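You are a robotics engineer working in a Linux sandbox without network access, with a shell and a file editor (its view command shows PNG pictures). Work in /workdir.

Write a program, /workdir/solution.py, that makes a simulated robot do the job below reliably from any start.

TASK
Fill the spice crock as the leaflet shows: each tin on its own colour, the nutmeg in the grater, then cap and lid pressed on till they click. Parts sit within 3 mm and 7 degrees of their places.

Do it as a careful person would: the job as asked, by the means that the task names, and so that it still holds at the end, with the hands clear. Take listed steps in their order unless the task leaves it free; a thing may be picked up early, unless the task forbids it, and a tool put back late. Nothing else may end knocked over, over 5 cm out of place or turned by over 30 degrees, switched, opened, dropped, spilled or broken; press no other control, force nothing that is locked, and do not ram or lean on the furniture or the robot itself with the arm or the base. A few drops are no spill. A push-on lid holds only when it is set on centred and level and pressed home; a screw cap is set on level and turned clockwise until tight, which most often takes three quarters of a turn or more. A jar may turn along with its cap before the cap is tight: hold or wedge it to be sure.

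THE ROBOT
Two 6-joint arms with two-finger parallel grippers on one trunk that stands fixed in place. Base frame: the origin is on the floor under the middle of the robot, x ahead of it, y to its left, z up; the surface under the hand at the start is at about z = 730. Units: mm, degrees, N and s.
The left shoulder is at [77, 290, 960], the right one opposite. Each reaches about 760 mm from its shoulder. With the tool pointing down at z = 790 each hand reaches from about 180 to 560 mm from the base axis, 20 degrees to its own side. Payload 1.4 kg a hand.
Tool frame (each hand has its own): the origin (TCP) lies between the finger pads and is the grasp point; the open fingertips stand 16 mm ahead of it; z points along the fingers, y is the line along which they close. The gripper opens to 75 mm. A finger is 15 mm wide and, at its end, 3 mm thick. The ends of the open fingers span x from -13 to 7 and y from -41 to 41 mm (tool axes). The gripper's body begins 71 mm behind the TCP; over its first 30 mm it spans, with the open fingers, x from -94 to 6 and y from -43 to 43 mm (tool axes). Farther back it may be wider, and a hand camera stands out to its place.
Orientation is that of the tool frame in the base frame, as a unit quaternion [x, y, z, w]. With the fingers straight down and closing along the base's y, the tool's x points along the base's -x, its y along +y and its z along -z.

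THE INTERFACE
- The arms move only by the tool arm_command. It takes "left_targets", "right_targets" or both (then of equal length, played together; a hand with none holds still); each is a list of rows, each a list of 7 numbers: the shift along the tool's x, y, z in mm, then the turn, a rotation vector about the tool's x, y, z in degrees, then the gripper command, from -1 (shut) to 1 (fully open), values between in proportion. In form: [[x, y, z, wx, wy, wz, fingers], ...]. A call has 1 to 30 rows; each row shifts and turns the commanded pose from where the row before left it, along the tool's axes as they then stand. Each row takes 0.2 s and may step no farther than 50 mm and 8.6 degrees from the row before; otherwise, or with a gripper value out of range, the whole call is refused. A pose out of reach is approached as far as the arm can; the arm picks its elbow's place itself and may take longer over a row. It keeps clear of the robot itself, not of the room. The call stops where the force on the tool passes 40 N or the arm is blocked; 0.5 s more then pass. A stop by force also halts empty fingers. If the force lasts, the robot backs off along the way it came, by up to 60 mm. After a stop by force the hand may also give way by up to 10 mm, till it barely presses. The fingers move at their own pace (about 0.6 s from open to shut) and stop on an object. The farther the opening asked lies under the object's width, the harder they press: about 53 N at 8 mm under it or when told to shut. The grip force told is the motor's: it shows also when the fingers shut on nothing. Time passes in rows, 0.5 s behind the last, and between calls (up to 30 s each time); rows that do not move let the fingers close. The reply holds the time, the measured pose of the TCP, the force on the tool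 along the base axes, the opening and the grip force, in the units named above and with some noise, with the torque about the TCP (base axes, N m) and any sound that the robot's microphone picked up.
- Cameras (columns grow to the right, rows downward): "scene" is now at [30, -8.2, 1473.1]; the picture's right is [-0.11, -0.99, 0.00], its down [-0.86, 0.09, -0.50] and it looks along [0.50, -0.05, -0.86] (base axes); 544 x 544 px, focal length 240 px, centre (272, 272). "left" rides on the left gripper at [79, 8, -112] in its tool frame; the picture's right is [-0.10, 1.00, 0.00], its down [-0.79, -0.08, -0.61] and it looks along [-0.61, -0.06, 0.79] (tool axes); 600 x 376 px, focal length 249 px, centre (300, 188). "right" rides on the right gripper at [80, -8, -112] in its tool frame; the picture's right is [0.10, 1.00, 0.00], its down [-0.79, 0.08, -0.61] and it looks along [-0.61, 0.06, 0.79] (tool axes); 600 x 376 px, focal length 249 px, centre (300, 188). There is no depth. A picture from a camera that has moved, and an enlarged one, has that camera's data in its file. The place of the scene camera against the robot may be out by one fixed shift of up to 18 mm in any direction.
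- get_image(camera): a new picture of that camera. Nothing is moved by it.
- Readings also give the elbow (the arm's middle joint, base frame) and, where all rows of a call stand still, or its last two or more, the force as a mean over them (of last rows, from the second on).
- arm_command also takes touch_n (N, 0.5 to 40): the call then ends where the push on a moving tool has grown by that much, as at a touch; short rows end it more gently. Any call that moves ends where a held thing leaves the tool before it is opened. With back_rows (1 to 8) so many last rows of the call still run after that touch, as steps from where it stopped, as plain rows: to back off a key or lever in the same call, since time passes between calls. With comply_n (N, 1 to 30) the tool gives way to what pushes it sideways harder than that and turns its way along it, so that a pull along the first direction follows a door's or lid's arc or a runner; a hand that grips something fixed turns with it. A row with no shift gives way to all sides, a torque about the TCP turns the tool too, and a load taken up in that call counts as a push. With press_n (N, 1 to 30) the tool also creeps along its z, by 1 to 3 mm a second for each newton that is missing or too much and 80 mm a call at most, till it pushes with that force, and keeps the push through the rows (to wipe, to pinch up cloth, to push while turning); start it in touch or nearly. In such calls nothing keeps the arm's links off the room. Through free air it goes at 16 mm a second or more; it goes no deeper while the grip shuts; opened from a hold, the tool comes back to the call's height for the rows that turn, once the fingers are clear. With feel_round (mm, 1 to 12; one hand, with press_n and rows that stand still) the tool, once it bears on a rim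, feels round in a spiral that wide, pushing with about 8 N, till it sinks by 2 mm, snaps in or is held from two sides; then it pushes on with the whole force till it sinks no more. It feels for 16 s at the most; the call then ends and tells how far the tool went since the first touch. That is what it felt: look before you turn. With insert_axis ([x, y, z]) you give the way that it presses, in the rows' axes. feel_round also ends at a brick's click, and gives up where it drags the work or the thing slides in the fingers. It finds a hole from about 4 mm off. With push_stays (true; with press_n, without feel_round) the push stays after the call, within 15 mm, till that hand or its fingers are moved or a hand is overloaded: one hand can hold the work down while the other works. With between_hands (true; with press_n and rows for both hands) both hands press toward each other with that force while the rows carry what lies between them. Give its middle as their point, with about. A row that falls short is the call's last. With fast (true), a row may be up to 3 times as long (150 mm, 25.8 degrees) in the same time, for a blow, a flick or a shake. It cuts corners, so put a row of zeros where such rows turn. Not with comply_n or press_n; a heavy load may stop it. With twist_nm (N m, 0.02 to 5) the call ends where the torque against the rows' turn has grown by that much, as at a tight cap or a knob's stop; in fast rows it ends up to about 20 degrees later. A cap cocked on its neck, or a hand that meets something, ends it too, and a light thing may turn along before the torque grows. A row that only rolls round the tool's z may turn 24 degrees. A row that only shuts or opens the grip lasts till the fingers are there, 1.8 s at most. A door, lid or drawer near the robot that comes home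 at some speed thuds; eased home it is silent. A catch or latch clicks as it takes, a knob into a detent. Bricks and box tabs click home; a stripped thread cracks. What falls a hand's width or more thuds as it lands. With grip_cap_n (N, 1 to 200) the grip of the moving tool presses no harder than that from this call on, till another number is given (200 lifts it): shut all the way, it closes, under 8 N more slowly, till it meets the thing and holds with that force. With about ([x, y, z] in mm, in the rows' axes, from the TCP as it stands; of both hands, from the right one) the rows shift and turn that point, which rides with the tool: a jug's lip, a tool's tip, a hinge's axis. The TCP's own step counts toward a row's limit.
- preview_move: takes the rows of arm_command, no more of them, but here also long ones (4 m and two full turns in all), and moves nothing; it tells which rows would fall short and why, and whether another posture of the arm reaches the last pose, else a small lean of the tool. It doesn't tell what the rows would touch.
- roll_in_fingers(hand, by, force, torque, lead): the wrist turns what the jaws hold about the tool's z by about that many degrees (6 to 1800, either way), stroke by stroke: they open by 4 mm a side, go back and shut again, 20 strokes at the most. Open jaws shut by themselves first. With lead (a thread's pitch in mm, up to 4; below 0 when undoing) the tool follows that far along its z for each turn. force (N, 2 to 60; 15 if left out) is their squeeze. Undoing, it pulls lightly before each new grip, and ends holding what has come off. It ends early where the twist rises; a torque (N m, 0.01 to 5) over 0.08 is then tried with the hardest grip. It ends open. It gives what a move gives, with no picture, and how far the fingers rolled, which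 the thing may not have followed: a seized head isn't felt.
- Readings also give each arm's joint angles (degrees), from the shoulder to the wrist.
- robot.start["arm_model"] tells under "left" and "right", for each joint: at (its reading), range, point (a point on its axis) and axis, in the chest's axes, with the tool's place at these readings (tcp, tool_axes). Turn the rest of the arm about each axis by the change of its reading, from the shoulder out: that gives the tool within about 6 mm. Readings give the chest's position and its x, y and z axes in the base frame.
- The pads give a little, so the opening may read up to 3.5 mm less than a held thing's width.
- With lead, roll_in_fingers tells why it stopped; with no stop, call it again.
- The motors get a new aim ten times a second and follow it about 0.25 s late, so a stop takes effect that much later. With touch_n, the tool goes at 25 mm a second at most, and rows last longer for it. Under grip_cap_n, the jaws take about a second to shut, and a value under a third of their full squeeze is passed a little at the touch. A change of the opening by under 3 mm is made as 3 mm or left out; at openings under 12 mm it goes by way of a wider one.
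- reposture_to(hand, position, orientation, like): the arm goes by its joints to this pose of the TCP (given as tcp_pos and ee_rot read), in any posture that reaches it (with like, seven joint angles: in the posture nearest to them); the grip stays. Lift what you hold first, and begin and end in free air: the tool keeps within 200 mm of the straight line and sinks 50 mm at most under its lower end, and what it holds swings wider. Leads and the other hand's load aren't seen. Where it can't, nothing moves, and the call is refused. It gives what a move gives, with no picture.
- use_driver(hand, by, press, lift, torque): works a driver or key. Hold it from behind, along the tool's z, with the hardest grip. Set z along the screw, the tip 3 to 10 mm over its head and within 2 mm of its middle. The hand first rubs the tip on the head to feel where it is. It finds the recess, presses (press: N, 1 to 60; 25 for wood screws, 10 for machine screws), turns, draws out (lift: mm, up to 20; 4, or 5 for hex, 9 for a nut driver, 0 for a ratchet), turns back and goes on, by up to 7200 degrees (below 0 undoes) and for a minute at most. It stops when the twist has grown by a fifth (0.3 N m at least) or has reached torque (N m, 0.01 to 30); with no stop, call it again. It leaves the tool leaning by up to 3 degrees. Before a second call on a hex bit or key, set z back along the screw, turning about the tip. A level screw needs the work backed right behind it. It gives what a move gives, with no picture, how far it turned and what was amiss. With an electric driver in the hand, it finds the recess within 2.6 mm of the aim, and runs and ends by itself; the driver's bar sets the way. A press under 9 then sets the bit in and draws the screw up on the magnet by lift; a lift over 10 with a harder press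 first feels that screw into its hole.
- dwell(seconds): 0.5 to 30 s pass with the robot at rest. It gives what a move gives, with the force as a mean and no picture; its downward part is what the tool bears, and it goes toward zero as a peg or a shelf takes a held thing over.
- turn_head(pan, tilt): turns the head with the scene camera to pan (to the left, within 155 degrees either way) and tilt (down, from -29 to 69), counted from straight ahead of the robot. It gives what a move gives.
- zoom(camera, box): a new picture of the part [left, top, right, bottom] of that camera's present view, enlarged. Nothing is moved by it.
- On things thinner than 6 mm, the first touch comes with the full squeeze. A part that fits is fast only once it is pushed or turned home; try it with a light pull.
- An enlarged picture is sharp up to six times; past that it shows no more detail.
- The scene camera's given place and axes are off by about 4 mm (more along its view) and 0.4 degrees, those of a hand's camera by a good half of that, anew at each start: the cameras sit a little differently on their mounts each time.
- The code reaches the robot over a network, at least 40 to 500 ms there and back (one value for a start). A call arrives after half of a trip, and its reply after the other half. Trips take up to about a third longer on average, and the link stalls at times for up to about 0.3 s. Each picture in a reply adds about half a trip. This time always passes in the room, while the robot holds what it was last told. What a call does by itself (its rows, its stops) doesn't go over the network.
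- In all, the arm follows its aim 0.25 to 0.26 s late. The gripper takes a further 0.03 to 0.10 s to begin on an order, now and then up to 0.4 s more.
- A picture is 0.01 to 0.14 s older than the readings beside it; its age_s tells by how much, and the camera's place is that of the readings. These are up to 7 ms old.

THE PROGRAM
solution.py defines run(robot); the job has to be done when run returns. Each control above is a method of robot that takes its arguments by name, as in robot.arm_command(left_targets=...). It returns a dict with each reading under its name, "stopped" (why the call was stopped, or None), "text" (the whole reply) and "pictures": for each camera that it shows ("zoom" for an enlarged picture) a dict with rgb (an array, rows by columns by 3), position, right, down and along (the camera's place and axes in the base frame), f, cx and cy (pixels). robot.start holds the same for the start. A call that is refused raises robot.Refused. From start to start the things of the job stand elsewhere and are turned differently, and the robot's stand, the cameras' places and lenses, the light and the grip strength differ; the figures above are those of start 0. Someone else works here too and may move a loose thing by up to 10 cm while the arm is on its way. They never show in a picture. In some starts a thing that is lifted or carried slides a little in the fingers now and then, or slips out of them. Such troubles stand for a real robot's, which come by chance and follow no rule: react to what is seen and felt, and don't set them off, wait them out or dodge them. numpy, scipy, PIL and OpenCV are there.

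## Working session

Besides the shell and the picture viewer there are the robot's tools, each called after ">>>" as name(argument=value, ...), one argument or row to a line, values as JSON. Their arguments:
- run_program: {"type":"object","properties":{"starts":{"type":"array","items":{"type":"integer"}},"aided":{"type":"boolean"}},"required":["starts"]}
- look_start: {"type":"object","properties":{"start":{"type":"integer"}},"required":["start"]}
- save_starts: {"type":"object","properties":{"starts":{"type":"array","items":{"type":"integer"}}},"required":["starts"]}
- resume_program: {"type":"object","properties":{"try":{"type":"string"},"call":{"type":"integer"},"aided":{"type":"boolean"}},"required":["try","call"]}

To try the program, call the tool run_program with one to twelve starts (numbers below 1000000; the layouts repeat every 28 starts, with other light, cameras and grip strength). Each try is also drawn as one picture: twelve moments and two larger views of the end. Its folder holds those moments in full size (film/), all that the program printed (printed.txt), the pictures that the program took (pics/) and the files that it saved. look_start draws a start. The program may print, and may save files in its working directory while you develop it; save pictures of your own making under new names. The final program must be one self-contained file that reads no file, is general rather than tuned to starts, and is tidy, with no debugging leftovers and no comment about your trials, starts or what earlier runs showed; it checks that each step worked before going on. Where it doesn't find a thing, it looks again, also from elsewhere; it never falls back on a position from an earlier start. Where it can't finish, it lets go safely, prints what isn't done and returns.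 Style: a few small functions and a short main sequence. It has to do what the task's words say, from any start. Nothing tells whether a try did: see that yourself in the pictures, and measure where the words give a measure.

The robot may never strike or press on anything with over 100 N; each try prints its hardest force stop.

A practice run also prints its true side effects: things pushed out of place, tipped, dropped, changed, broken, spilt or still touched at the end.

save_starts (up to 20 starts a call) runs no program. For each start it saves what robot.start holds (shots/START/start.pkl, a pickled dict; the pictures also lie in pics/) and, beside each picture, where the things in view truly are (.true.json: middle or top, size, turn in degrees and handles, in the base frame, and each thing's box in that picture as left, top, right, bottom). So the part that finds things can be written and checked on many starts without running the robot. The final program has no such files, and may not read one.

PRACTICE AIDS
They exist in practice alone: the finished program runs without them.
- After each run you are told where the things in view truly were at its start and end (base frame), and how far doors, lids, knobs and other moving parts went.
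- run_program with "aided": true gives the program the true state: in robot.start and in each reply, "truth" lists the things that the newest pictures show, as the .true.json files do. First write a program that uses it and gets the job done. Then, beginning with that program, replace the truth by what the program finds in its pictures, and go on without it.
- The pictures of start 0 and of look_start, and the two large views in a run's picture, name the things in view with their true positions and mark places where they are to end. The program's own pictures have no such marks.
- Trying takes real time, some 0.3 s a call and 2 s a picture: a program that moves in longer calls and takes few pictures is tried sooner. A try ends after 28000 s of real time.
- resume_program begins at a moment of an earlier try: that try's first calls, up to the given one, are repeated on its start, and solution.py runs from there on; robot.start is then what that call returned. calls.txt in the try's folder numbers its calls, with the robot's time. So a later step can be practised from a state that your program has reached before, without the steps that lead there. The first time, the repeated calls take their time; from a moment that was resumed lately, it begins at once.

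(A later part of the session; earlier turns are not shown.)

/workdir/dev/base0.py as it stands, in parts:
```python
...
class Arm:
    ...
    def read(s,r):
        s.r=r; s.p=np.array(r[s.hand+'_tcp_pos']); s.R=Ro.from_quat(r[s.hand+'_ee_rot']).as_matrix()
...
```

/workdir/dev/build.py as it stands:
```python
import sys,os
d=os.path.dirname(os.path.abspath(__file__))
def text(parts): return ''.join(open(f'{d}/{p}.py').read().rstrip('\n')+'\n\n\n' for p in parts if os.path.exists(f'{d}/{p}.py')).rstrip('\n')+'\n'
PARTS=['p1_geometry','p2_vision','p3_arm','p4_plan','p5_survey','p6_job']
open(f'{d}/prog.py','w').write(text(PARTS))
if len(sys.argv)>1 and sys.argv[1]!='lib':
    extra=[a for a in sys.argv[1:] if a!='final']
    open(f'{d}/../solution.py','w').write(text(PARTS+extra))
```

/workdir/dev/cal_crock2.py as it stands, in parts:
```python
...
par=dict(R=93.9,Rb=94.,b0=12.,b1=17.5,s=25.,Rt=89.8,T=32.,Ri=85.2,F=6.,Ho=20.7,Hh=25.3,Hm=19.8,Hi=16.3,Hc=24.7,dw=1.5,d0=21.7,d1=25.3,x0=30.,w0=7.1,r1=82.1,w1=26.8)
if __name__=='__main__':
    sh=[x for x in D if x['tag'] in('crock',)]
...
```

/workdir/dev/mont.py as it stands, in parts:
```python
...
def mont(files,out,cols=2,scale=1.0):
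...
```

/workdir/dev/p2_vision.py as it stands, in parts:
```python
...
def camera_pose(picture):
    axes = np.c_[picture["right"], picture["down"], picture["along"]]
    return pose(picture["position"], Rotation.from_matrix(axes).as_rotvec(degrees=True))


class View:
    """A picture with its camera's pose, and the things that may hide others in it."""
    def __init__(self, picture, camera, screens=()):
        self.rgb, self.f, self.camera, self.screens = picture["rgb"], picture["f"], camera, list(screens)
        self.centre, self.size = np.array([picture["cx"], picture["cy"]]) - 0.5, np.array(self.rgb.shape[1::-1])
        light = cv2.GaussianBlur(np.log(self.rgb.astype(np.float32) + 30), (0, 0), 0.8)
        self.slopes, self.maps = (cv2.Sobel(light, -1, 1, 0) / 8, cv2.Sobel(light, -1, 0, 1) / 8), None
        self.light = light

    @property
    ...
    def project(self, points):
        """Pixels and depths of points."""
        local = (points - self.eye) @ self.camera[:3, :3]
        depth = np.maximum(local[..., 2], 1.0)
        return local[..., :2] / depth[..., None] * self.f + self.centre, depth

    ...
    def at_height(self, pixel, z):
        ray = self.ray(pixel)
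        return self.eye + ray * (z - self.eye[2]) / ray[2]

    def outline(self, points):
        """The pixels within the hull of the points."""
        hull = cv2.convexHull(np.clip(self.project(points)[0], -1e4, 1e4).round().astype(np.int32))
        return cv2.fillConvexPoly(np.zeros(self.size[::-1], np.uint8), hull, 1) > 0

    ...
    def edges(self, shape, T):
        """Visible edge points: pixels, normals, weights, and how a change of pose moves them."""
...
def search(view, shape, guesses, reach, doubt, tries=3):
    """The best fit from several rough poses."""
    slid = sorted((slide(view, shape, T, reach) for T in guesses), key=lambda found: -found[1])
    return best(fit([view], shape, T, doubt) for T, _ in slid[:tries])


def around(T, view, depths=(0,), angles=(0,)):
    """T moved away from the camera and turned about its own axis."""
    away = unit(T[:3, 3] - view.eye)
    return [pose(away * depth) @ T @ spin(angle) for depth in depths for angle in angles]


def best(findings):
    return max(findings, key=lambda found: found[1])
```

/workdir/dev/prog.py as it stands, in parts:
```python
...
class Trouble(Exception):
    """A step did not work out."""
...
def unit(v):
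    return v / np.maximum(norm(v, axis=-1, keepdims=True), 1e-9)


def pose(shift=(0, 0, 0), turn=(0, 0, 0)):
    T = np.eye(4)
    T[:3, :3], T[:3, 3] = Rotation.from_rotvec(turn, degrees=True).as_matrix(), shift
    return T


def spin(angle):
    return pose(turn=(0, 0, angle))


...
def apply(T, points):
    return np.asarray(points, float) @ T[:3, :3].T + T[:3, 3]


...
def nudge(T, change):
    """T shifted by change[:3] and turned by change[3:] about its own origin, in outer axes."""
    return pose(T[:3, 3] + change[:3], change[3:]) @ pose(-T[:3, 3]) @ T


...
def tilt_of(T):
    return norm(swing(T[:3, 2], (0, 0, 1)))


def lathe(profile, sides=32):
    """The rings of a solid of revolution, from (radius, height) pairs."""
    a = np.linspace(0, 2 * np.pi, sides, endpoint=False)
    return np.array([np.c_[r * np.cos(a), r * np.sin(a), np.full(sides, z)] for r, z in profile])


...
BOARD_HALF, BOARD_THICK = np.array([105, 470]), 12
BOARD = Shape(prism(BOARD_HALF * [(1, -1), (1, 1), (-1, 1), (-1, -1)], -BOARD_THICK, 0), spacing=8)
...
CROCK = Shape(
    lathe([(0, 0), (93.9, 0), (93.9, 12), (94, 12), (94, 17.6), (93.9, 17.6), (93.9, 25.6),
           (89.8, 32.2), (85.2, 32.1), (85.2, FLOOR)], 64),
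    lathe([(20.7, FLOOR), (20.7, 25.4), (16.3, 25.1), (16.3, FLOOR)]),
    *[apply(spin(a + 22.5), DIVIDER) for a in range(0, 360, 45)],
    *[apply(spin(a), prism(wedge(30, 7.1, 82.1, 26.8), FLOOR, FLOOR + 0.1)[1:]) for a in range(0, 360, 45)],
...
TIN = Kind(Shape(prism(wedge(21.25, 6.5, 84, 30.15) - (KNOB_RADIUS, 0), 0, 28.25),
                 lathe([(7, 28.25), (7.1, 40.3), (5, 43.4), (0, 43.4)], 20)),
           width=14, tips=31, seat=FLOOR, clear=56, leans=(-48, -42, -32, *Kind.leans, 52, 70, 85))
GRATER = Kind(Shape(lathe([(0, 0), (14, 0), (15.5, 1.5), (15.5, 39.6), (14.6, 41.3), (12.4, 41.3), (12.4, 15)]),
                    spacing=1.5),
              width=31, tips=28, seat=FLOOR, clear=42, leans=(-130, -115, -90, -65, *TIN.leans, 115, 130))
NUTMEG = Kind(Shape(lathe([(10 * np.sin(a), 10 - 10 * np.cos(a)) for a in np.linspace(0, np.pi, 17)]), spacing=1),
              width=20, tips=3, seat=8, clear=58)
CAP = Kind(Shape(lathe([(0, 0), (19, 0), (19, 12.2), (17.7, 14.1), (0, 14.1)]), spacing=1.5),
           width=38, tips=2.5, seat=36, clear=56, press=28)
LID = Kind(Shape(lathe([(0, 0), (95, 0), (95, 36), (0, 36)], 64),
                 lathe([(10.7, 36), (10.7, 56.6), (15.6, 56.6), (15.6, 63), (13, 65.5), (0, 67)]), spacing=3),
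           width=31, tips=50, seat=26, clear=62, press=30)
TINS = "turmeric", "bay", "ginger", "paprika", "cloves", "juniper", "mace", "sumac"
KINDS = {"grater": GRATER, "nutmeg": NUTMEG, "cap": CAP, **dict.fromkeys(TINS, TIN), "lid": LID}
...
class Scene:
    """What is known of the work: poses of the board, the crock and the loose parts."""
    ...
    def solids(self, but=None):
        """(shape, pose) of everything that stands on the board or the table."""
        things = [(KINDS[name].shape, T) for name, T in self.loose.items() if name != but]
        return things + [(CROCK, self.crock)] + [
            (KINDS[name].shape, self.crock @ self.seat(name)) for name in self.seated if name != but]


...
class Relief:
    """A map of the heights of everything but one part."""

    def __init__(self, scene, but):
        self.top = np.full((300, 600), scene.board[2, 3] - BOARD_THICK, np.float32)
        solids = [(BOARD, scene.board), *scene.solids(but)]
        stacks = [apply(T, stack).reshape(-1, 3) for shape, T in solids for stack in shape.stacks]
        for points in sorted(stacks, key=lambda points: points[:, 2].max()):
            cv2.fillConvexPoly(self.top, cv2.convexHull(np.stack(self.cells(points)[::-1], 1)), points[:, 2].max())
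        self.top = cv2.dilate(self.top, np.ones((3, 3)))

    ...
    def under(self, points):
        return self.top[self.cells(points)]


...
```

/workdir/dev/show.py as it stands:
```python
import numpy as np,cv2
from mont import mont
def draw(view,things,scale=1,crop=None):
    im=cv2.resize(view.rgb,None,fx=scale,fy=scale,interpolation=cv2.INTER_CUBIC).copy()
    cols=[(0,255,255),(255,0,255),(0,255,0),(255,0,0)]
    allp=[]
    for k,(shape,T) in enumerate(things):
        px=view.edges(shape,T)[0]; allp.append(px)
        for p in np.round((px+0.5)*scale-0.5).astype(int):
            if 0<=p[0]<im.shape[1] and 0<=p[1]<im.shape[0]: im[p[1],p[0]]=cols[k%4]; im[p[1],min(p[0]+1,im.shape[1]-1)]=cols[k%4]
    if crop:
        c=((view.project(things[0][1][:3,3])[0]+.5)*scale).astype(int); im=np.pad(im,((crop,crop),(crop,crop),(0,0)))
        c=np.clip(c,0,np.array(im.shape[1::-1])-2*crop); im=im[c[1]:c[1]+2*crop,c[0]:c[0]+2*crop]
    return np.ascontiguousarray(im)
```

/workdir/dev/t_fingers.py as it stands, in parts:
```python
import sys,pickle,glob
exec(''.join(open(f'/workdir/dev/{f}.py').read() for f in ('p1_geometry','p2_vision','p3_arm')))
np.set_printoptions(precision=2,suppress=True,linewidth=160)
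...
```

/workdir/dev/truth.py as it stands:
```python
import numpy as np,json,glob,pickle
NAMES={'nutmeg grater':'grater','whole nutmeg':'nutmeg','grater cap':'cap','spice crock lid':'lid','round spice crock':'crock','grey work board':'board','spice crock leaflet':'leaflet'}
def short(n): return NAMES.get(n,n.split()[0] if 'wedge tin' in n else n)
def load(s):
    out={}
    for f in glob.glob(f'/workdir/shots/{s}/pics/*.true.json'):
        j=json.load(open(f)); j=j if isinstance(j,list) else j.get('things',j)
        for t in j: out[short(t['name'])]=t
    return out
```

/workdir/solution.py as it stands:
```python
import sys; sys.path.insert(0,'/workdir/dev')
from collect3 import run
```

View /tmp/m1.png

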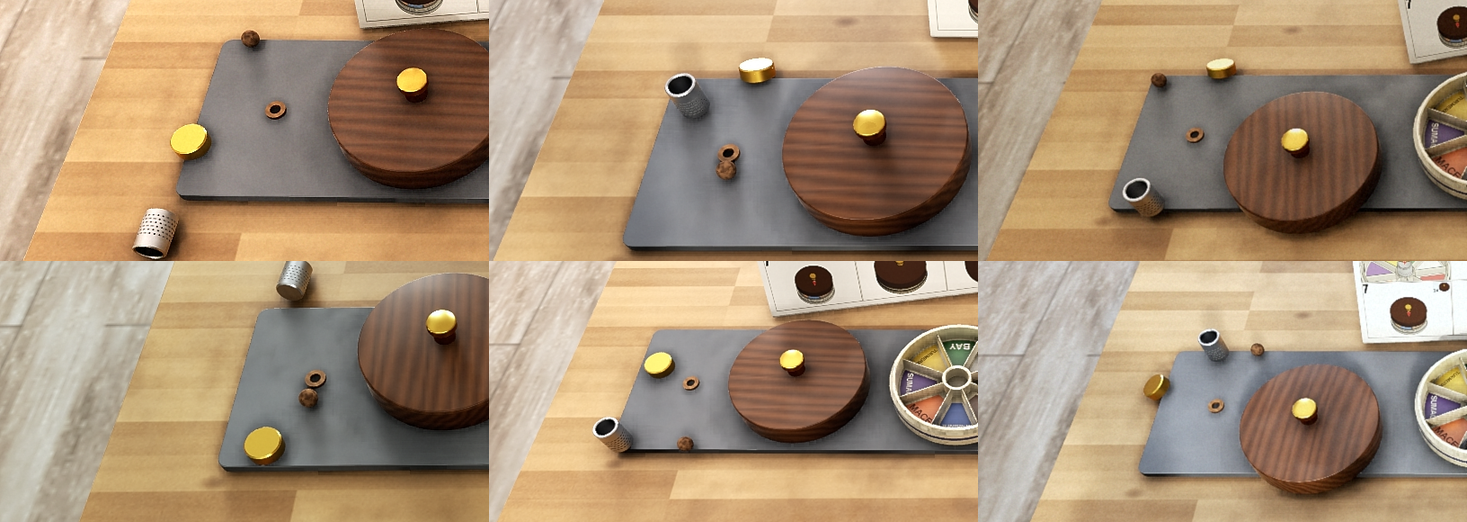

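```bash
cd /workdir; cat > dev/p5_survey.py <<'E'
# ---------------------------------------------------------------- finding things with the head camera

TABLE = 730
COLOURS = {  # log red, green and blue, against the board's grey
    "lid": (0.11, -0.1, -0.25), "turmeric": (0.69, 0.68, -0.26), "bay": (-0.56, 0.22, -0.37),
    "paprika": (0.48, -0.61, -0.59), "juniper": (-0.86, -0.24, 0.5), "sumac": (-0.12, -0.51, 0.38),
    "mace": (0.67, 0.22, -0.46), "ginger": (0.6, 0.7, 0.76), "cloves": (0, -0.26, -0.48),
    "cap": (0.7, 0.65, -0.05), "grater": (0, 0, 0), "nutmeg": (0.02, -0.24, -0.56)}
SHINY = {"cap": 2.0, "grater": 5.0}  # how many times more their colour varies


def head_view(robot, place, radius):
    """A picture from the head of everything within the radius about the place."""
    whole = robot.get_image(camera="scene")["pictures"]["scene"]
    view = View(whole, camera_pose(whole))
    spots = view.project(place + lathe([(radius, 0)])[0])[0]
    half = np.clip(np.ptp(spots, axis=0).max() / 2, view.size[0] / 12, view.size[0] / 2)
    middle = np.clip((spots.min(0) + spots.max(0)) / 2, half, view.size - half)
    picture = robot.zoom(camera="scene", box=[int(v) for v in (*(middle - half), *(middle + half))])["pictures"]["zoom"]
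    return View(picture, camera_pose(picture))


def difference(colours, other):
    """The squared difference of log colours, in which hue counts for more than brightness."""
    brighter = (colours - other).mean(-1, keepdims=True)
    return ((colours - other - brighter) ** 2).sum(-1) + (brighter[..., 0] / 2.5) ** 2


def colour_at(view, points):
    x, y = np.clip(view.project(points)[0].round().astype(int), 0, view.size - 1).T
    return np.median(view.colours[y, x], 0)


def find_crock(robot, scene):
    """Find the crock and the board under it."""
    level = pose((480, 0, TABLE + BOARD_THICK))
    wide = head_view(robot, level[:3, 3], 620)
    guesses = [pose((0, y, 0)) @ level @ spin(a) for y in (-150, 0, 150) for a in (0, 15, 30)]
    crock = search(wide, CROCK, guesses, 150, (30, 10, 1, 20))[0]
    close = head_view(robot, crock[:3, 3], 130)
    guesses = around(crock, close, range(-30, 31, 10), range(-18, 19, 9))
    crock, score = search(close, CROCK, guesses, 20, (20, 20, 0.4, 20), tries=5)
    if score < 0.5:
        raise Trouble("the crock is not to be seen")
    guesses = [pose(crock[:3, 3], (0, 0, a)) for a in range(-8, 9, 2)]
    scene.board, scene.crock = search(wide, BOARD, guesses, 130, (30, 1, 0.3, 5))[0], crock
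    return close


def name_bays(view, scene):
    """Tell from their colours which bay is whose."""
    angles, patch = np.arange(0, 360, 45), np.mgrid[40:62:2, -6:7:2, 6:7].reshape(3, -1).T
    seen = np.array([colour_at(view, apply(scene.crock @ spin(a), patch)) for a in angles])
    paler = 0.65 * np.array([COLOURS[name] for name in TINS])
    misfit = difference((paler - paler.mean(0))[:, None], seen - seen.mean(0))
    scene.bays = dict(zip(TINS, angles[linear_sum_assignment(misfit)[1]]))


def attitudes(kind):
    """The ways that a part can stand or lie."""
    turns = [spin(a) for a in range(0, 360, 15)]
    if kind is TIN:
        sides = [pose(turn=(90 * way, 0, 0)) @ spin(22.5 * way) for way in (1, -1)] + [pose(turn=(0, 90, 0))]
        return turns + [turn @ side for turn in turns for side in sides]
    return turns[:1] + ([turn @ pose(turn=(0, 90, 0)) for turn in turns] if kind is GRATER else [])


def settle(view, relief, shape, T):
    """T moved along the line of sight till the shape rests on what is under it."""
    away = unit(T[:3, 3] - view.eye)
    for _ in range(3):
        points = apply(T, shape.points)
        T = pose(away * (relief.under(points) - points[:, 2]).max() / away[2] * 0.8) @ T
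    return T


def tipped(T, angle):
    return [nudge(T, np.r_[0, 0, 0, angle * np.cos(a), angle * np.sin(a), 0]) for a in np.arange(8) * np.pi / 4]


def recognise(view, relief, kind, pixel):
    """The best pose for a part that shows about this pixel, and its score."""
    shape, middle = kind.shape, (kind.shape.corners.min(0) + kind.shape.corners.max(0)) / 2
    place = view.at_height(pixel, relief.top.min() + middle[2] + 6)
    guesses = [settle(view, relief, shape, pose(place) @ turn @ pose(-middle)) for turn in attitudes(kind)]
    T, score = search(view, shape, guesses, 8 + 0.6 * np.ptp(shape.corners[:, 0]) / 2, (10, 4, 2, 10))
    if kind is not NUTMEG:
        angle = 7 if kind is LID else 22
        guesses = [settle(view, relief, shape, G) for G in tipped(T, angle)]
        askew, askew_score = search(view, shape, guesses, 16, (10, 4, angle / 2, 10))
        T, score = best([(T, score), (askew, askew_score - 0.03)])
    return settle(view, relief, shape, T), score


def candidates(view, scene, name):
    """Pixels where the part may be, and how much like its colour each pixel is."""
    board = view.outline(apply(scene.board, BOARD.corners))
    reach = view.outline(apply(scene.board, np.array([(x, y, 0) for x in (-290, 190) for y in (-590, 590)])))
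    grey, wood = (np.median(view.colours[where], 0) for where in (board, reach & ~board))
    alike = np.exp(-difference(view.colours - grey, COLOURS[name]) / (0.25 * SHINY.get(name, 1)) ** 2)
    alike *= 1 - np.exp(-difference(view.colours, np.where(board[..., None], grey, wood)) / 0.15 ** 2)
    for shape, T in scene.solids(but=name):
        alike[view.outline(apply(T, shape.corners))] = 0
    size = np.ptp(KINDS[name].shape.corners[:, 0]) * view.f / norm(view.eye - view.at_height(view.size / 2, TABLE))
    blobs = (cv2.GaussianBlur(alike, (0, 0), size / 4) - cv2.GaussianBlur(alike, (0, 0), size / 1.5)) * reach
    peaks = np.argwhere((blobs == cv2.dilate(blobs, np.ones((int(size / 2), int(size / 2))))) & (blobs > 0.04))
    return [(blobs[y, x], np.array([x, y]), view, alike) for y, x in peaks]


def find(views, scene, name):
    """The pose of a loose part, or None."""
    kind, findings = KINDS[name], [(None, 0.3)]
    relief = Relief(Scene(scene.board, scene.crock, scene.bays, {}, scene.seated), but=name, margin=1)
    spots = sorted((spot for view in views for spot in candidates(view, scene, name)), key=lambda spot: -spot[0])
    for strength, pixel, view, alike in spots[:8]:
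        if strength < 0.7 * spots[0][0] and best(findings)[1] > 0.6:
            break
        T, score = recognise(view, relief, kind, pixel)
        points = apply(T, kind.shape.corners)
        core = view.outline(points.mean(0) + (points - points.mean(0)) * (0.45 if kind is NUTMEG else 0.9))
        findings.append((T, score * min(1, 0.4 + alike[core].mean()) if core.any() else 0))
    return best(findings)[0]


def survey(robot, scene, names):
    """Look over the whole table for these parts."""
    views = [head_view(robot, apply(scene.board, (-40, y, 0)), 290) for y in (-330, 0, 330)]
    for name in names:
        scene.loose.pop(name, None)
    for name in sorted(names, key=list(COLOURS).index):
        T = find(views, scene, name)
        if T is not None:
            scene.loose[name] = T
E
python3 - <<'E'
p='/workdir/dev/p2_vision.py'; s=open(p).read()
s=s.replace('''        self.light = light
''','').replace('''        light = cv2.GaussianBlur(np.log(self.rgb.astype(np.float32) + 30), (0, 0), 0.8)
''','''        self.colours = np.log(self.rgb.astype(np.float32) + 10)
        light = cv2.GaussianBlur(np.log(self.rgb.astype(np.float32) + 30), (0, 0), 0.8)
''')
open(p,'w').write(s)
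p='/workdir/dev/p4_plan.py'; s=open(p).read()
s=s.replace("def __init__(self, scene, but):","def __init__(self, scene, but, margin=3):").replace("np.ones((3, 3)))","np.ones((margin, margin)))")
open(p,'w').write(s)
E
python3 dev/build.py lib
cat > dev/t_survey0.py <<'E'
import pickle,sys,time
sys.path.insert(0,'/workdir/dev')
import prog
from prog import *
from show import *
from truth import short
np.set_printoptions(precision=1,suppress=True,linewidth=200)
def centre(name,T):
    c=KINDS[name].shape.corners; return apply(T,(c.min(0)+c.max(0))/2)
def report(scene,tr,names):
    sh=scene.crock[:3,3]-np.r_[tr['crock']['centre'][:2],742]; out=[]
    for n in names:
        if n not in scene.loose: out.append(n+' MISSING'); continue
        if n not in tr: continue
        T=scene.loose[n]; e=centre(n,T)-sh-tr[n]['centre']; dt=tilt_of(T)-tr[n]['tilt']*(n!='nutmeg')
        dy=(np.degrees(np.arctan2(T[1,0],T[0,0]))-tr[n]['yaw']+180)%360-180 if n in TINS and tr[n]['tilt']<45 else 0
        if norm(e)>6 or abs(dt)>7 or abs(dy)>6: out.append(f'{n} {e} dt{dt:.0f}/{tr[n]["tilt"]} dy{dy:.0f}')
    return out
if __name__=='__main__':
  ims=[]
  for s in (1,2,4,5,14,15):
    d=pickle.load(open(f'/workdir/runs/006_start{s}/data.pkl','rb')); tr={short(k):v for k,v in d['truth'].items()}
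    V={x['tag']:View(x['pic'],camera_pose(x['pic'])) for x in d['shots'][:4]}
    q=[V[k] for k in ('scene','sc','sl','sr','sc')]
    prog.head_view=lambda *a:q.pop(0)
    t=time.time(); sc=Scene(); name_bays(find_crock(None,sc),sc); survey(None,sc,list(KINDS))
    print(s,round(time.time()-t,1),[(sc.bays[n]-sc.bays['bay'])%360 for n in TINS],report(sc,tr,KINDS))
    ims+=[draw(V[k],[(KINDS[n].shape,T) for n,T in sc.loose.items()],2)[200:800] for k in ('sl','sr')]
  mont(ims,'/tmp/m1.png',3,.5)
E
python3 dev/t_survey0.py
```

```text
1 13.7 [np.int64(45), np.int64(0), np.int64(315), np.int64(270), np.int64(225), np.int64(180), np.int64(135), np.int64(90)] ['grater [ 333.  -554.1   -2.1] dt0/90 dy0']
2 13.3 [np.int64(45), np.int64(0), np.int64(315), np.int64(270), np.int64(225), np.int64(180), np.int64(135), np.int64(90)] ['grater [ -65.8 -328.9   28.5] dt84/0 dy0', 'juniper MISSING']
4 12.8 [np.int64(45), np.int64(0), np.int64(315), np.int64(270), np.int64(225), np.int64(180), np.int64(135), np.int64(90)] ['grater MISSING', 'cap MISSING']
5 14.6 [np.int64(45), np.int64(0), np.int64(315), np.int64(270), np.int64(225), np.int64(180), np.int64(135), np.int64(90)] ['grater [  28.8 -730.2    1.7] dt-11/90 dy0', 'bay [ 4.6 -3.9 -2.3] dt0/0 dy0', 'juniper [ 8.4 -4.8 -2.3] dt-1/19 dy0', 'sumac [ 7.4 -5.2 -1.8] dt1/0 dy1', 'lid [ 16.9 -22.2   2.1] dt2/0 dy0']
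14 12.2 [np.int64(45), np.int64(0), np.int64(315), np.int64(270), np.int64(225), np.int64(180), np.int64(135), np.int64(90)] ['grater MISSING']
15 13.4 [np.int64(45), np.int64(0), np.int64(315), np.int64(270), np.int64(225), np.int64(180), np.int64(135), np.int64(90)] ['grater [-212.4 -243.6   -9.8] dt64/0 dy0', 'cloves MISSING']
```

```bash
cd /workdir; cat > /tmp/a.py <<'E'
import sys; sys.path.insert(0,'/workdir/dev')
from t_survey0 import *
ims=[]
for s,n,k in ((4,'grater','sl'),(4,'cap','sl'),(1,'grater','sl'),(2,'juniper','sr'),(15,'cloves','sr'),(15,'grater','sl')):
    d=pickle.load(open(f'/workdir/runs/006_start{s}/data.pkl','rb')); tr={short(k):v for k,v in d['truth'].items()}
    V={x['tag']:View(x['pic'],camera_pose(x['pic'])) for x in d['shots'][:4]}
    q=[V[k] for k in ('scene','sc','sl','sr','sc')]
    prog.head_view=lambda *a:q.pop(0)
    sc=Scene(); name_bays(find_crock(None,sc),sc); survey(None,sc,list(COLOURS)[:list(COLOURS).index(n)])
    v=V[k]; c=sorted(candidates(v,sc,n),key=lambda x:-x[0])[:6]
    sh=sc.crock[:3,3]-np.r_[tr['crock']['centre'][:2],742]
    u=v.project(np.array(tr[n]['centre'])+sh)[0]
    rel=Relief(Scene(sc.board,sc.crock,sc.bays,{},[]),n,1)
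    T,score=recognise(v,rel,KINDS[n],u)
    print(s,n,u,round(score,2),round(tilt_of(T)),tr[n]['tilt'],[(round(float(a),2),tuple(map(int,b))) for a,b,_,_ in c])
    ims+=[np.repeat((c[0][3]*255).astype(np.uint8)[...,None],3,2)[::2,::2].copy(),draw(v,[(KINDS[n].shape,T)],3,136)]
mont(ims,'/tmp/m1.png',4,1)
E
python3 /tmp/a.py
```

```text
4 grater [184. 307.] 0.58 1 0 [(0.34, (282, 326)), (0.32, (405, 347)), (0.3, (543, 323)), (0.28, (356, 358)), (0.25, (153, 322)), (0.23, (331, 187))]
4 cap [270.4 163.7] 0.53 26 28 [(0.21, (411, 347)), (0.17, (524, 163)), (0.17, (186, 321)), (0.15, (356, 359)), (0.14, (287, 332)), (0.14, (543, 330))]
1 grater [170.9 350.2] 0.55 93 90 [(0.31, (543, 284)), (0.3, (445, 313)), (0.3, (423, 309)), (0.28, (381, 147)), (0.28, (482, 313)), (0.27, (171, 335))]
2 juniper [420.2 173.2] 0.31 1 20 [(0.26, (420, 194))]
15 cloves [139.1 358.8] 0.5 88 90 [(0.3, (147, 391)), (0.19, (319, 181)), (0.18, (123, 180)), (0.18, (341, 337)), (0.17, (37, 143)), (0.17, (148, 180))]
15 grater [262.8 182.9] 0.55 92 0 [(0.32, (411, 347)), (0.31, (435, 330)), (0.31, (370, 357)), (0.27, (340, 352)), (0.27, (190, 327)), (0.22, (352, 199))]
```

View /tmp/m1.png

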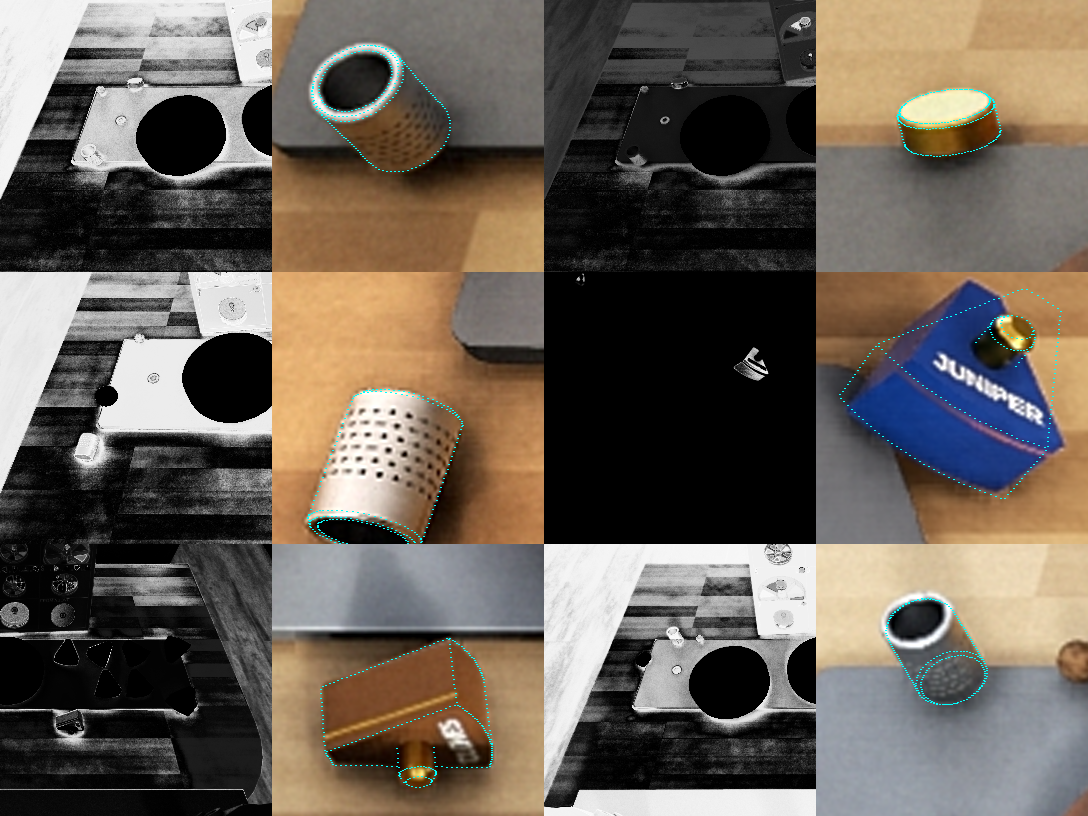

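```bash
cd /workdir; python3 - <<'E'
p='/workdir/dev/p5_survey.py'; s=open(p).read()
a=s.index('def attitudes(')
s=s[:a]+'''def attitudes(kind, downhill):
    """The ways that a part can stand, lean off an edge or lie, each with the doubt about its tilt."""
    turns = [spin(a) for a in range(0, 360, 15)]
    upright = turns if kind is TIN else turns[:1]
    ways = [(upright, 1.5)]
    if downhill.any() and kind is not NUTMEG:
        angles = {LID: (6,), CAP: (22, 34)}.get(kind, (19,))
        ways.append(([pose(turn=np.cross((0, 0, a), downhill)) @ turn for turn in upright for a in angles], 8))
    sides = [pose(turn=(0, 90, 0))] if kind in (TIN, GRATER) else []
    sides += [pose(turn=(90 * way, 0, 0)) @ spin(22.5 * way) for way in (1, -1) if kind is TIN]
    return ways + [([turn @ side for turn in turns], 4) for side in sides]


def settle(view, relief, shape, T):
    """T moved along the line of sight till the shape rests on what is under it."""
    away = unit(T[:3, 3] - view.eye)
    for _ in range(3):
        points = apply(T, shape.points)
        T = pose(away * (relief.under(points) - points[:, 2]).max() / away[2] * 0.8) @ T
    return T


def recognise(view, relief, kind, pixel):
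    """Scored poses for a part that shows about this pixel."""
    corners = kind.shape.corners
    middle, radius = (corners.min(0) + corners.max(0)) / 2, np.ptp(corners[:, 0]) / 2
    place = view.at_height(pixel, relief.top.min() + middle[2] + 6)
    place = view.at_height(pixel, relief.under(place) + middle[2])
    ring = lathe([(radius + 10, 0)])[0]
    heights = relief.under(place + ring)
    for turns, tilt in attitudes(kind, unit((heights.mean() - heights) @ ring) * (np.ptp(heights) > 4)):
        guesses = [settle(view, relief, kind.shape, pose(place) @ turn @ pose(-middle)) for turn in turns]
        T, score = search(view, kind.shape, guesses, 14 + 0.4 * radius, (10, 4, tilt, 10), tries=2)
        yield settle(view, relief, kind.shape, T), score - 0.005 * tilt


def likeness(view, scene, name):
    """How much each pixel looks like the part, and unlike the board or the table."""
    rim = BOARD.points[BOARD.points[:, 2] == 0]
    rims = (apply(scene.board, rim * (1 + (*(beyond / BOARD_HALF), 0) * np.ones(3))) for beyond in (-12, 45))
    grey, wood = (colour_at(view, points) for points in rims)
    behind = np.where(view.outline(apply(scene.board, BOARD.corners))[..., None], grey, wood)
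    alike = np.exp(-difference(view.colours - grey, COLOURS[name]) / (0.3 * SHINY.get(name, 1)) ** 2)
    alike *= 1 - np.exp(-difference(view.colours, behind) / 0.2 ** 2)
    for shape, T in scene.solids(but=name):
        alike[view.outline(apply(T, shape.corners))] = 0
    return alike, (view.colours - grey).mean(2)


def candidates(view, scene, name):
    """The places in the picture that look most like the part."""
    alike, brightness = likeness(view, scene, name)
    size = np.ptp(KINDS[name].shape.corners[:, 0]) * view.f / norm(view.eye - view.at_height(view.size / 2, TABLE))
    blobs = cv2.GaussianBlur(alike, (0, 0), size / 4) - cv2.GaussianBlur(alike, (0, 0), size / 1.5)
    blobs *= view.outline(apply(scene.board, [(x, y, 0) for x in (-290, 190) for y in (-560, 560)]))
    peaks = np.argwhere((blobs == cv2.dilate(blobs, np.ones((int(size / 2),) * 2))) & (blobs > 0.04))
    return [(blobs[y, x], np.array([x, y]), view, alike, brightness) for y, x in peaks]


def agreement(view, alike, brightness, kind, T):
    """How well the colours inside the part's outline suit it, from 0 to 1."""
    points = apply(T, kind.shape.corners)
    core = view.outline(points.mean(0) + (points - points.mean(0)) * (0.45 if kind is NUTMEG else 0.9))
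    suits = min(1, 0.4 + alike[core].sum() / max(core.sum(), 1))
    if kind is GRATER:
        mouth = view.outline(apply(T, lathe([(9, 41)])[0]))
        open_to_view = unit(view.eye - T[:3, 3]) @ T[:3, 2] > 0.2 and mouth.any()
        suits *= np.clip(0.5 - 0.6 * brightness[mouth].mean(), 0.4, 1.2) if open_to_view else 0.85
    return suits


def find(views, scene, name):
    """The pose of a loose part, or None."""
    kind, findings = KINDS[name], [(None, 0.3)]
    relief = Relief(Scene(scene.board, scene.crock, scene.bays, {}, scene.seated), but=name, margin=1)
    spots = sorted((spot for view in views for spot in candidates(view, scene, name)), key=lambda spot: -spot[0])
    for strength, pixel, view, alike, brightness in spots[:10]:
        if strength < 0.6 * spots[0][0] and best(findings)[1] > 0.5:
            break
        findings += [(T, score * agreement(view, alike, brightness, kind, T))
                     for T, score in recognise(view, relief, kind, pixel)]
    return best(findings)[0]


'''+s[s.index('def survey('):]
s=s.replace('''    x, y = np.clip(view.project(points)[0].round().astype(int), 0, view.size - 1).T
    return np.median(view.colours[y, x], 0)''','''    pixels = view.project(points)[0].astype(int)
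    x, y = pixels[((pixels >= 0) & (pixels < view.size)).all(1)].T
    return np.median(view.colours[y, x], 0)''')
s=s.replace("angles[linear_sum_assignment(misfit)[1]]))","angles[linear_sum_assignment(misfit)[1]].tolist()))")
open(p,'w').write(s)
E
python3 dev/build.py lib; python3 dev/t_survey0.py
```

```text
1 12.9 [45, 0, 315, 270, 225, 180, 135, 90] []
2 12.3 [45, 0, 315, 270, 225, 180, 135, 90] []
4 13.2 [45, 0, 315, 270, 225, 180, 135, 90] ['grater MISSING', 'cap MISSING', 'cloves MISSING']
5 15.1 [45, 0, 315, 270, 225, 180, 135, 90] ['grater [-7.5 -2.2 -0.8] dt-3/90 dy0', 'nutmeg MISSING', 'bay [ 4.6 -3.9 -2.3] dt0/0 dy0', 'juniper [ 8.4 -4.9 -2.4] dt-1/19 dy0', 'sumac [ 7.4 -5.2 -1.8] dt1/0 dy0', 'lid [ 17.1 -21.6   1.5] dt2/0 dy0']
14 11.8 [45, 0, 315, 270, 225, 180, 135, 90] ['bay [16.9  0.9 -2. ] dt0/90 dy0']
15 14.1 [45, 0, 315, 270, 225, 180, 135, 90] ['cloves [14.   0.3 -1.4] dt5/90 dy0']
```

```bash
cd /workdir; cat > dev/t_dbg.py <<'E'
import sys; sys.path.insert(0,'/workdir/dev')
from t_survey0 import *
def dbg(views,sc,tr,n):
    sc=Scene(sc.board,sc.crock,sc.bays,{k:T for k,T in sc.loose.items() if list(COLOURS).index(k)<list(COLOURS).index(n)},[])
    sh=sc.crock[:3,3]-np.r_[tr['crock']['centre'][:2],742]; P=np.array(tr[n]['centre'])+sh
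    v=min(views,key=lambda v:norm(v.project(P)[0]-272)); u=v.project(P)[0]
    c=sorted([c for w in views for c in candidates(w,sc,n)],key=lambda x:-x[0]); al,br=likeness(v,sc,n)
    rel=Relief(Scene(sc.board,sc.crock,sc.bays,{},[]),n,1)
    mine=[k for k,x in enumerate(c) if x[2] is v and norm(x[1]-u)<35]
    f=list(recognise(v,rel,KINDS[n],c[mine[0]][1] if mine else u))
    print(n,'rank',mine,[round(float(x[0]),2) for x in c[:6]],[(round(tilt_of(T)),round(float(s),2),round(float(agreement(v,al,br,KINDS[n],T)),2)) for T,s in f],'true tilt',tr[n]['tilt'])
    T=best([(T,s*agreement(v,al,br,KINDS[n],T)) for T,s in f])[0]
    return [np.repeat((al*255).astype(np.uint8)[...,None],3,2)[::2,::2].copy(),draw(v,[(KINDS[n].shape,T)],3,136)]
if __name__=='__main__':
  ims=[]
  for s,ns in ((4,['grater','cap','cloves']),(5,['nutmeg']),(14,['bay']),(15,['cloves'])):
    d=pickle.load(open(f'/workdir/runs/006_start{s}/data.pkl','rb')); tr={short(k):v for k,v in d['truth'].items()}
    V={x['tag']:View(x['pic'],camera_pose(x['pic'])) for x in d['shots'][:4]}
    q=[V[k] for k in ('scene','sc','sl','sr','sc')]
    prog.head_view=lambda *a:q.pop(0)
    sc=Scene(); name_bays(find_crock(None,sc),sc); survey(None,sc,list(COLOURS))
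    for n in ns: ims+=dbg([V['sl'],V['sr']],sc,tr,n)
  mont(ims,'/tmp/m1.png',4,1)
E
python3 dev/t_dbg.py
```

```text
grater rank [13, 29] [0.34, 0.34, 0.32, 0.32, 0.29, 0.29] [(1, 0.55, 1.12), (14, 0.39, 1.12), (87, 0.4, 1.01)] true tilt 0
cap rank [9] [0.21, 0.2, 0.2, 0.17, 0.17, 0.16] [(1, 0.34, 0.72), (27, 0.53, 0.74)] true tilt 28
cloves rank [8, 9] [0.26, 0.22, 0.19, 0.15, 0.14, 0.14] [(1, 0.64, 0.67), (87, 0.34, 0.71), (98, 0.34, 0.68), (85, 0.29, 0.67)] true tilt 0
nutmeg rank [1, 37] [0.34, 0.34, 0.33, 0.31, 0.29, 0.26] [(0, 0.49, 0.6)] true tilt 0
bay rank [0] [0.34] [(1, 0.29, 0.77), (13, 0.23, 0.45), (85, 0.43, 0.84), (89, 0.55, 0.76), (90, 0.54, 0.83)] true tilt 90
cloves rank [0, 5] [0.23, 0.19, 0.17, 0.16, 0.16, 0.16] [(0, 0.21, 0.72), (96, 0.33, 0.72), (92, 0.22, 0.73), (90, 0.2, 0.73)] true tilt 90
```

View /tmp/m1.png

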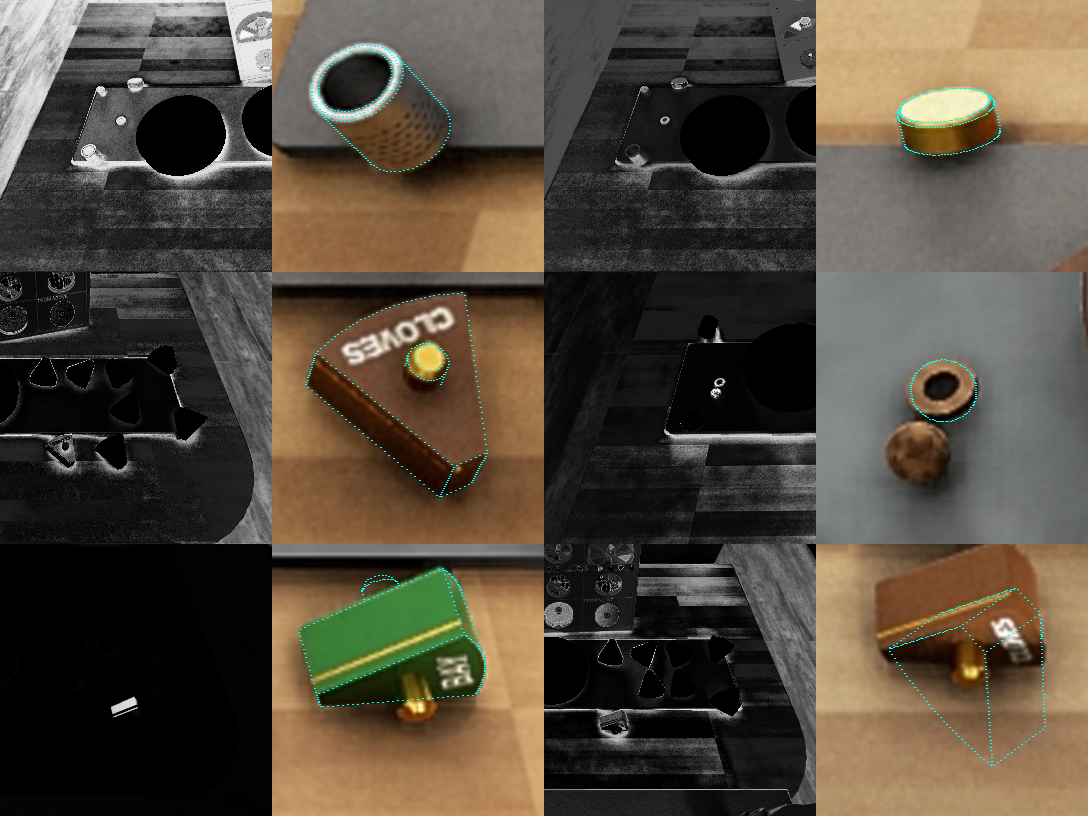

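```bash
cd /workdir; python3 - <<'E'
p='/workdir/dev/p5_survey.py'; s=open(p).read()
a=s.index('def likeness('); b=s.index('def survey(')
s=s[:a]+'''def blur(image, width):
    return cv2.GaussianBlur(image.astype(np.float32), (0, 0), width)


class Tile:
    """A view of a part of the table, with what stands out from the table and the board."""

    def __init__(self, view, scene):
        self.view, self.scale = view, view.f / norm(view.eye - view.at_height(view.size / 2, TABLE))
        rim = BOARD.points[BOARD.points[:, 2] == 0]
        grey, wood = (colour_at(view, apply(scene.board, rim * np.r_[1 + d / BOARD_HALF, 0])) for d in (-12, 45))
        board = view.outline(apply(scene.board, BOARD.corners))
        self.colours = view.colours - grey
        self.odd = 1 - np.exp(-difference(view.colours, np.where(board[..., None], grey, wood)) / 0.2 ** 2)
        self.free = view.outline(apply(scene.board, [(x, y, 0) for x in (-290, 190) for y in (-600, 600)]))
        self.free &= blur((self.odd > 0.7) & ~board, 50 * self.scale) < 0.4
        seams = np.zeros(view.size[::-1], np.uint8)
        seams[tuple(view.edges(BOARD, scene.board)[0].round().astype(int).T[::-1])] = 1
        self.sharp = (norm(view.slopes, axis=(0, 3)) > 0.12) & (cv2.dilate(seams, np.ones((7, 9))) == 0)

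    def like(self, name):
        return self.odd * np.exp(-difference(self.colours, COLOURS[name]) / (0.3 * SHINY.get(name, 1)) ** 2)

    def candidates(self, scene, name):
        """The pixels that look most like the part, with their strengths."""
        taken = np.any([self.view.outline(apply(T, shape.corners)) for shape, T in scene.solids(but=name)], 0)
        bare, size = blur(taken, 2) < 0.05, np.ptp(KINDS[name].shape.corners[:, 0]) * self.scale
        blobs = blur(self.like(name) * bare, size / 4) * np.sqrt(blur(self.sharp & bare, size / 3)) * self.free
        peaks = np.argwhere((blobs == cv2.dilate(blobs, np.ones((int(size / 2),) * 2))) & (blobs > 0.03))
        return [(blobs[y, x], self, np.array([x, y])) for y, x in peaks]

    def agreement(self, name, T):
        """How well the colours within the part's outline suit it."""
        kind, view = KINDS[name], self.view
        points = apply(T, kind.shape.corners)
        core = view.outline(points.mean(0) + (points - points.mean(0)) * (0.45 if kind is NUTMEG else 0.9))
        suits = min(1, 0.4 + self.like(name)[core].sum() / max(core.sum(), 1))
        if kind not in (TIN, GRATER):
            return suits
        top = self.colours[view.outline(apply(T, lathe([(6, 42)])[0]))]
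        if unit(view.eye - T[:3, 3]) @ T[:3, 2] < 0.1 or not len(top):
            return 0.85 * suits
        brass_knob, dark_mouth = 0.7 + 0.6 * np.percentile(top[:, 1], 90), 0.5 - 0.6 * top.mean()
        return suits * np.clip(brass_knob if kind is TIN else dark_mouth, 0.5, 1.1)


def find(tiles, scene, name):
    """The pose of a loose part, or None."""
    relief = Relief(Scene(scene.board, scene.crock, scene.bays, {}, scene.seated), but=name, margin=1)
    spots = sorted((spot for tile in tiles for spot in tile.candidates(scene, name)), key=lambda spot: -spot[0])
    findings = [(None, 0.3)]
    for strength, tile, pixel in spots[:8]:
        if strength > 0.6 * spots[0][0] or best(findings)[1] < 0.5:
            findings += [(T, score * tile.agreement(name, T))
                         for T, score in recognise(tile.view, relief, KINDS[name], pixel)]
    return best(findings)[0]


def survey(robot, scene, names):
    """Look over the whole table for these parts."""
    tiles = [Tile(head_view(robot, apply(scene.board, (-40, y, 0)), 290), scene) for y in (-330, 0, 330)]
    for name in names:
        scene.loose.pop(name, None)
    for name in sorted(names, key=list(COLOURS).index):
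        T = find(tiles, scene, name)
        if T is not None:
            scene.loose[name] = T
'''
s=s.replace("14 + 0.4 * radius","14 + 0.5 * radius")
open(p,'w').write(s)
p='/workdir/dev/t_dbg.py'; s=open(p).read()
s=s.replace("""c=sorted([c for w in views for c in candidates(w,sc,n)],key=lambda x:-x[0]); al,br=likeness(v,sc,n)""","""tiles=[Tile(w,sc) for w in views]; tile=tiles[views.index(v)]
    c=sorted([c for w in tiles for c in w.candidates(sc,n)],key=lambda x:-x[0]); al=tile.like(n)""").replace("x[2] is v and norm(x[1]-u)","x[1] is tile and norm(x[2]-u)").replace("c[mine[0]][1] if","c[mine[0]][2] if").replace("agreement(v,al,br,KINDS[n],T)","tile.agreement(n,T)").replace("np.repeat((al*255).astype(np.uint8)[...,None],3,2)","(np.dstack([al,tile.sharp,tile.free*.5])*255).astype(np.uint8)")
open(p,'w').write(s)
E
python3 dev/build.py lib; python3 dev/t_survey0.py
```

```text
1 9.7 [45, 0, 315, 270, 225, 180, 135, 90] ['nutmeg MISSING', 'lid MISSING']
2 8.8 [45, 0, 315, 270, 225, 180, 135, 90] ['grater MISSING', 'lid MISSING']
4 9.7 [45, 0, 315, 270, 225, 180, 135, 90] []
5 10.7 [45, 0, 315, 270, 225, 180, 135, 90] ['grater [-7.5 -2.2 -0.7] dt-3/90 dy0', 'nutmeg MISSING', 'bay [ 4.6 -3.9 -2.3] dt0/0 dy0', 'juniper [ 8.4 -4.9 -2.4] dt-1/19 dy0', 'sumac [ 7.4 -5.3 -1.8] dt1/0 dy1', 'lid [ 17.  -22.    1.8] dt2/0 dy0']
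14 7.3 [45, 0, 315, 270, 225, 180, 135, 90] []
15 10.1 [45, 0, 315, 270, 225, 180, 135, 90] ['cloves MISSING']
```

```bash
cd /workdir; sed -i "s/for s,ns in ((4.*/for s,ns in ((1,['lid','nutmeg']),(2,['grater']),(5,['nutmeg']),(15,['cloves'])):/" dev/t_dbg.py; python3 dev/t_dbg.py
```

```text
lid rank [] [0.18, 0.08, 0.07, 0.06] [(1, 0.61, 1.0)] true tilt 0
nutmeg rank [8] [0.46, 0.42, 0.39, 0.39, 0.38, 0.38] [(0, 0.84, 1.0)] true tilt 0
grater rank [7, 17] [0.55, 0.45, 0.44, 0.43, 0.42, 0.42] [(1, 0.54, 1.1), (88, 0.39, 1.06)] true tilt 0
nutmeg rank [0] [0.46, 0.25, 0.25, 0.23, 0.23, 0.21] [(0, 0.49, 0.6)] true tilt 0
cloves rank [0, 1] [0.23, 0.14, 0.12, 0.12, 0.1, 0.1] [(0, 0.21, 0.36), (93, 0.26, 0.56), (85, 0.44, 0.55), (98, 0.28, 0.3)] true tilt 90
```

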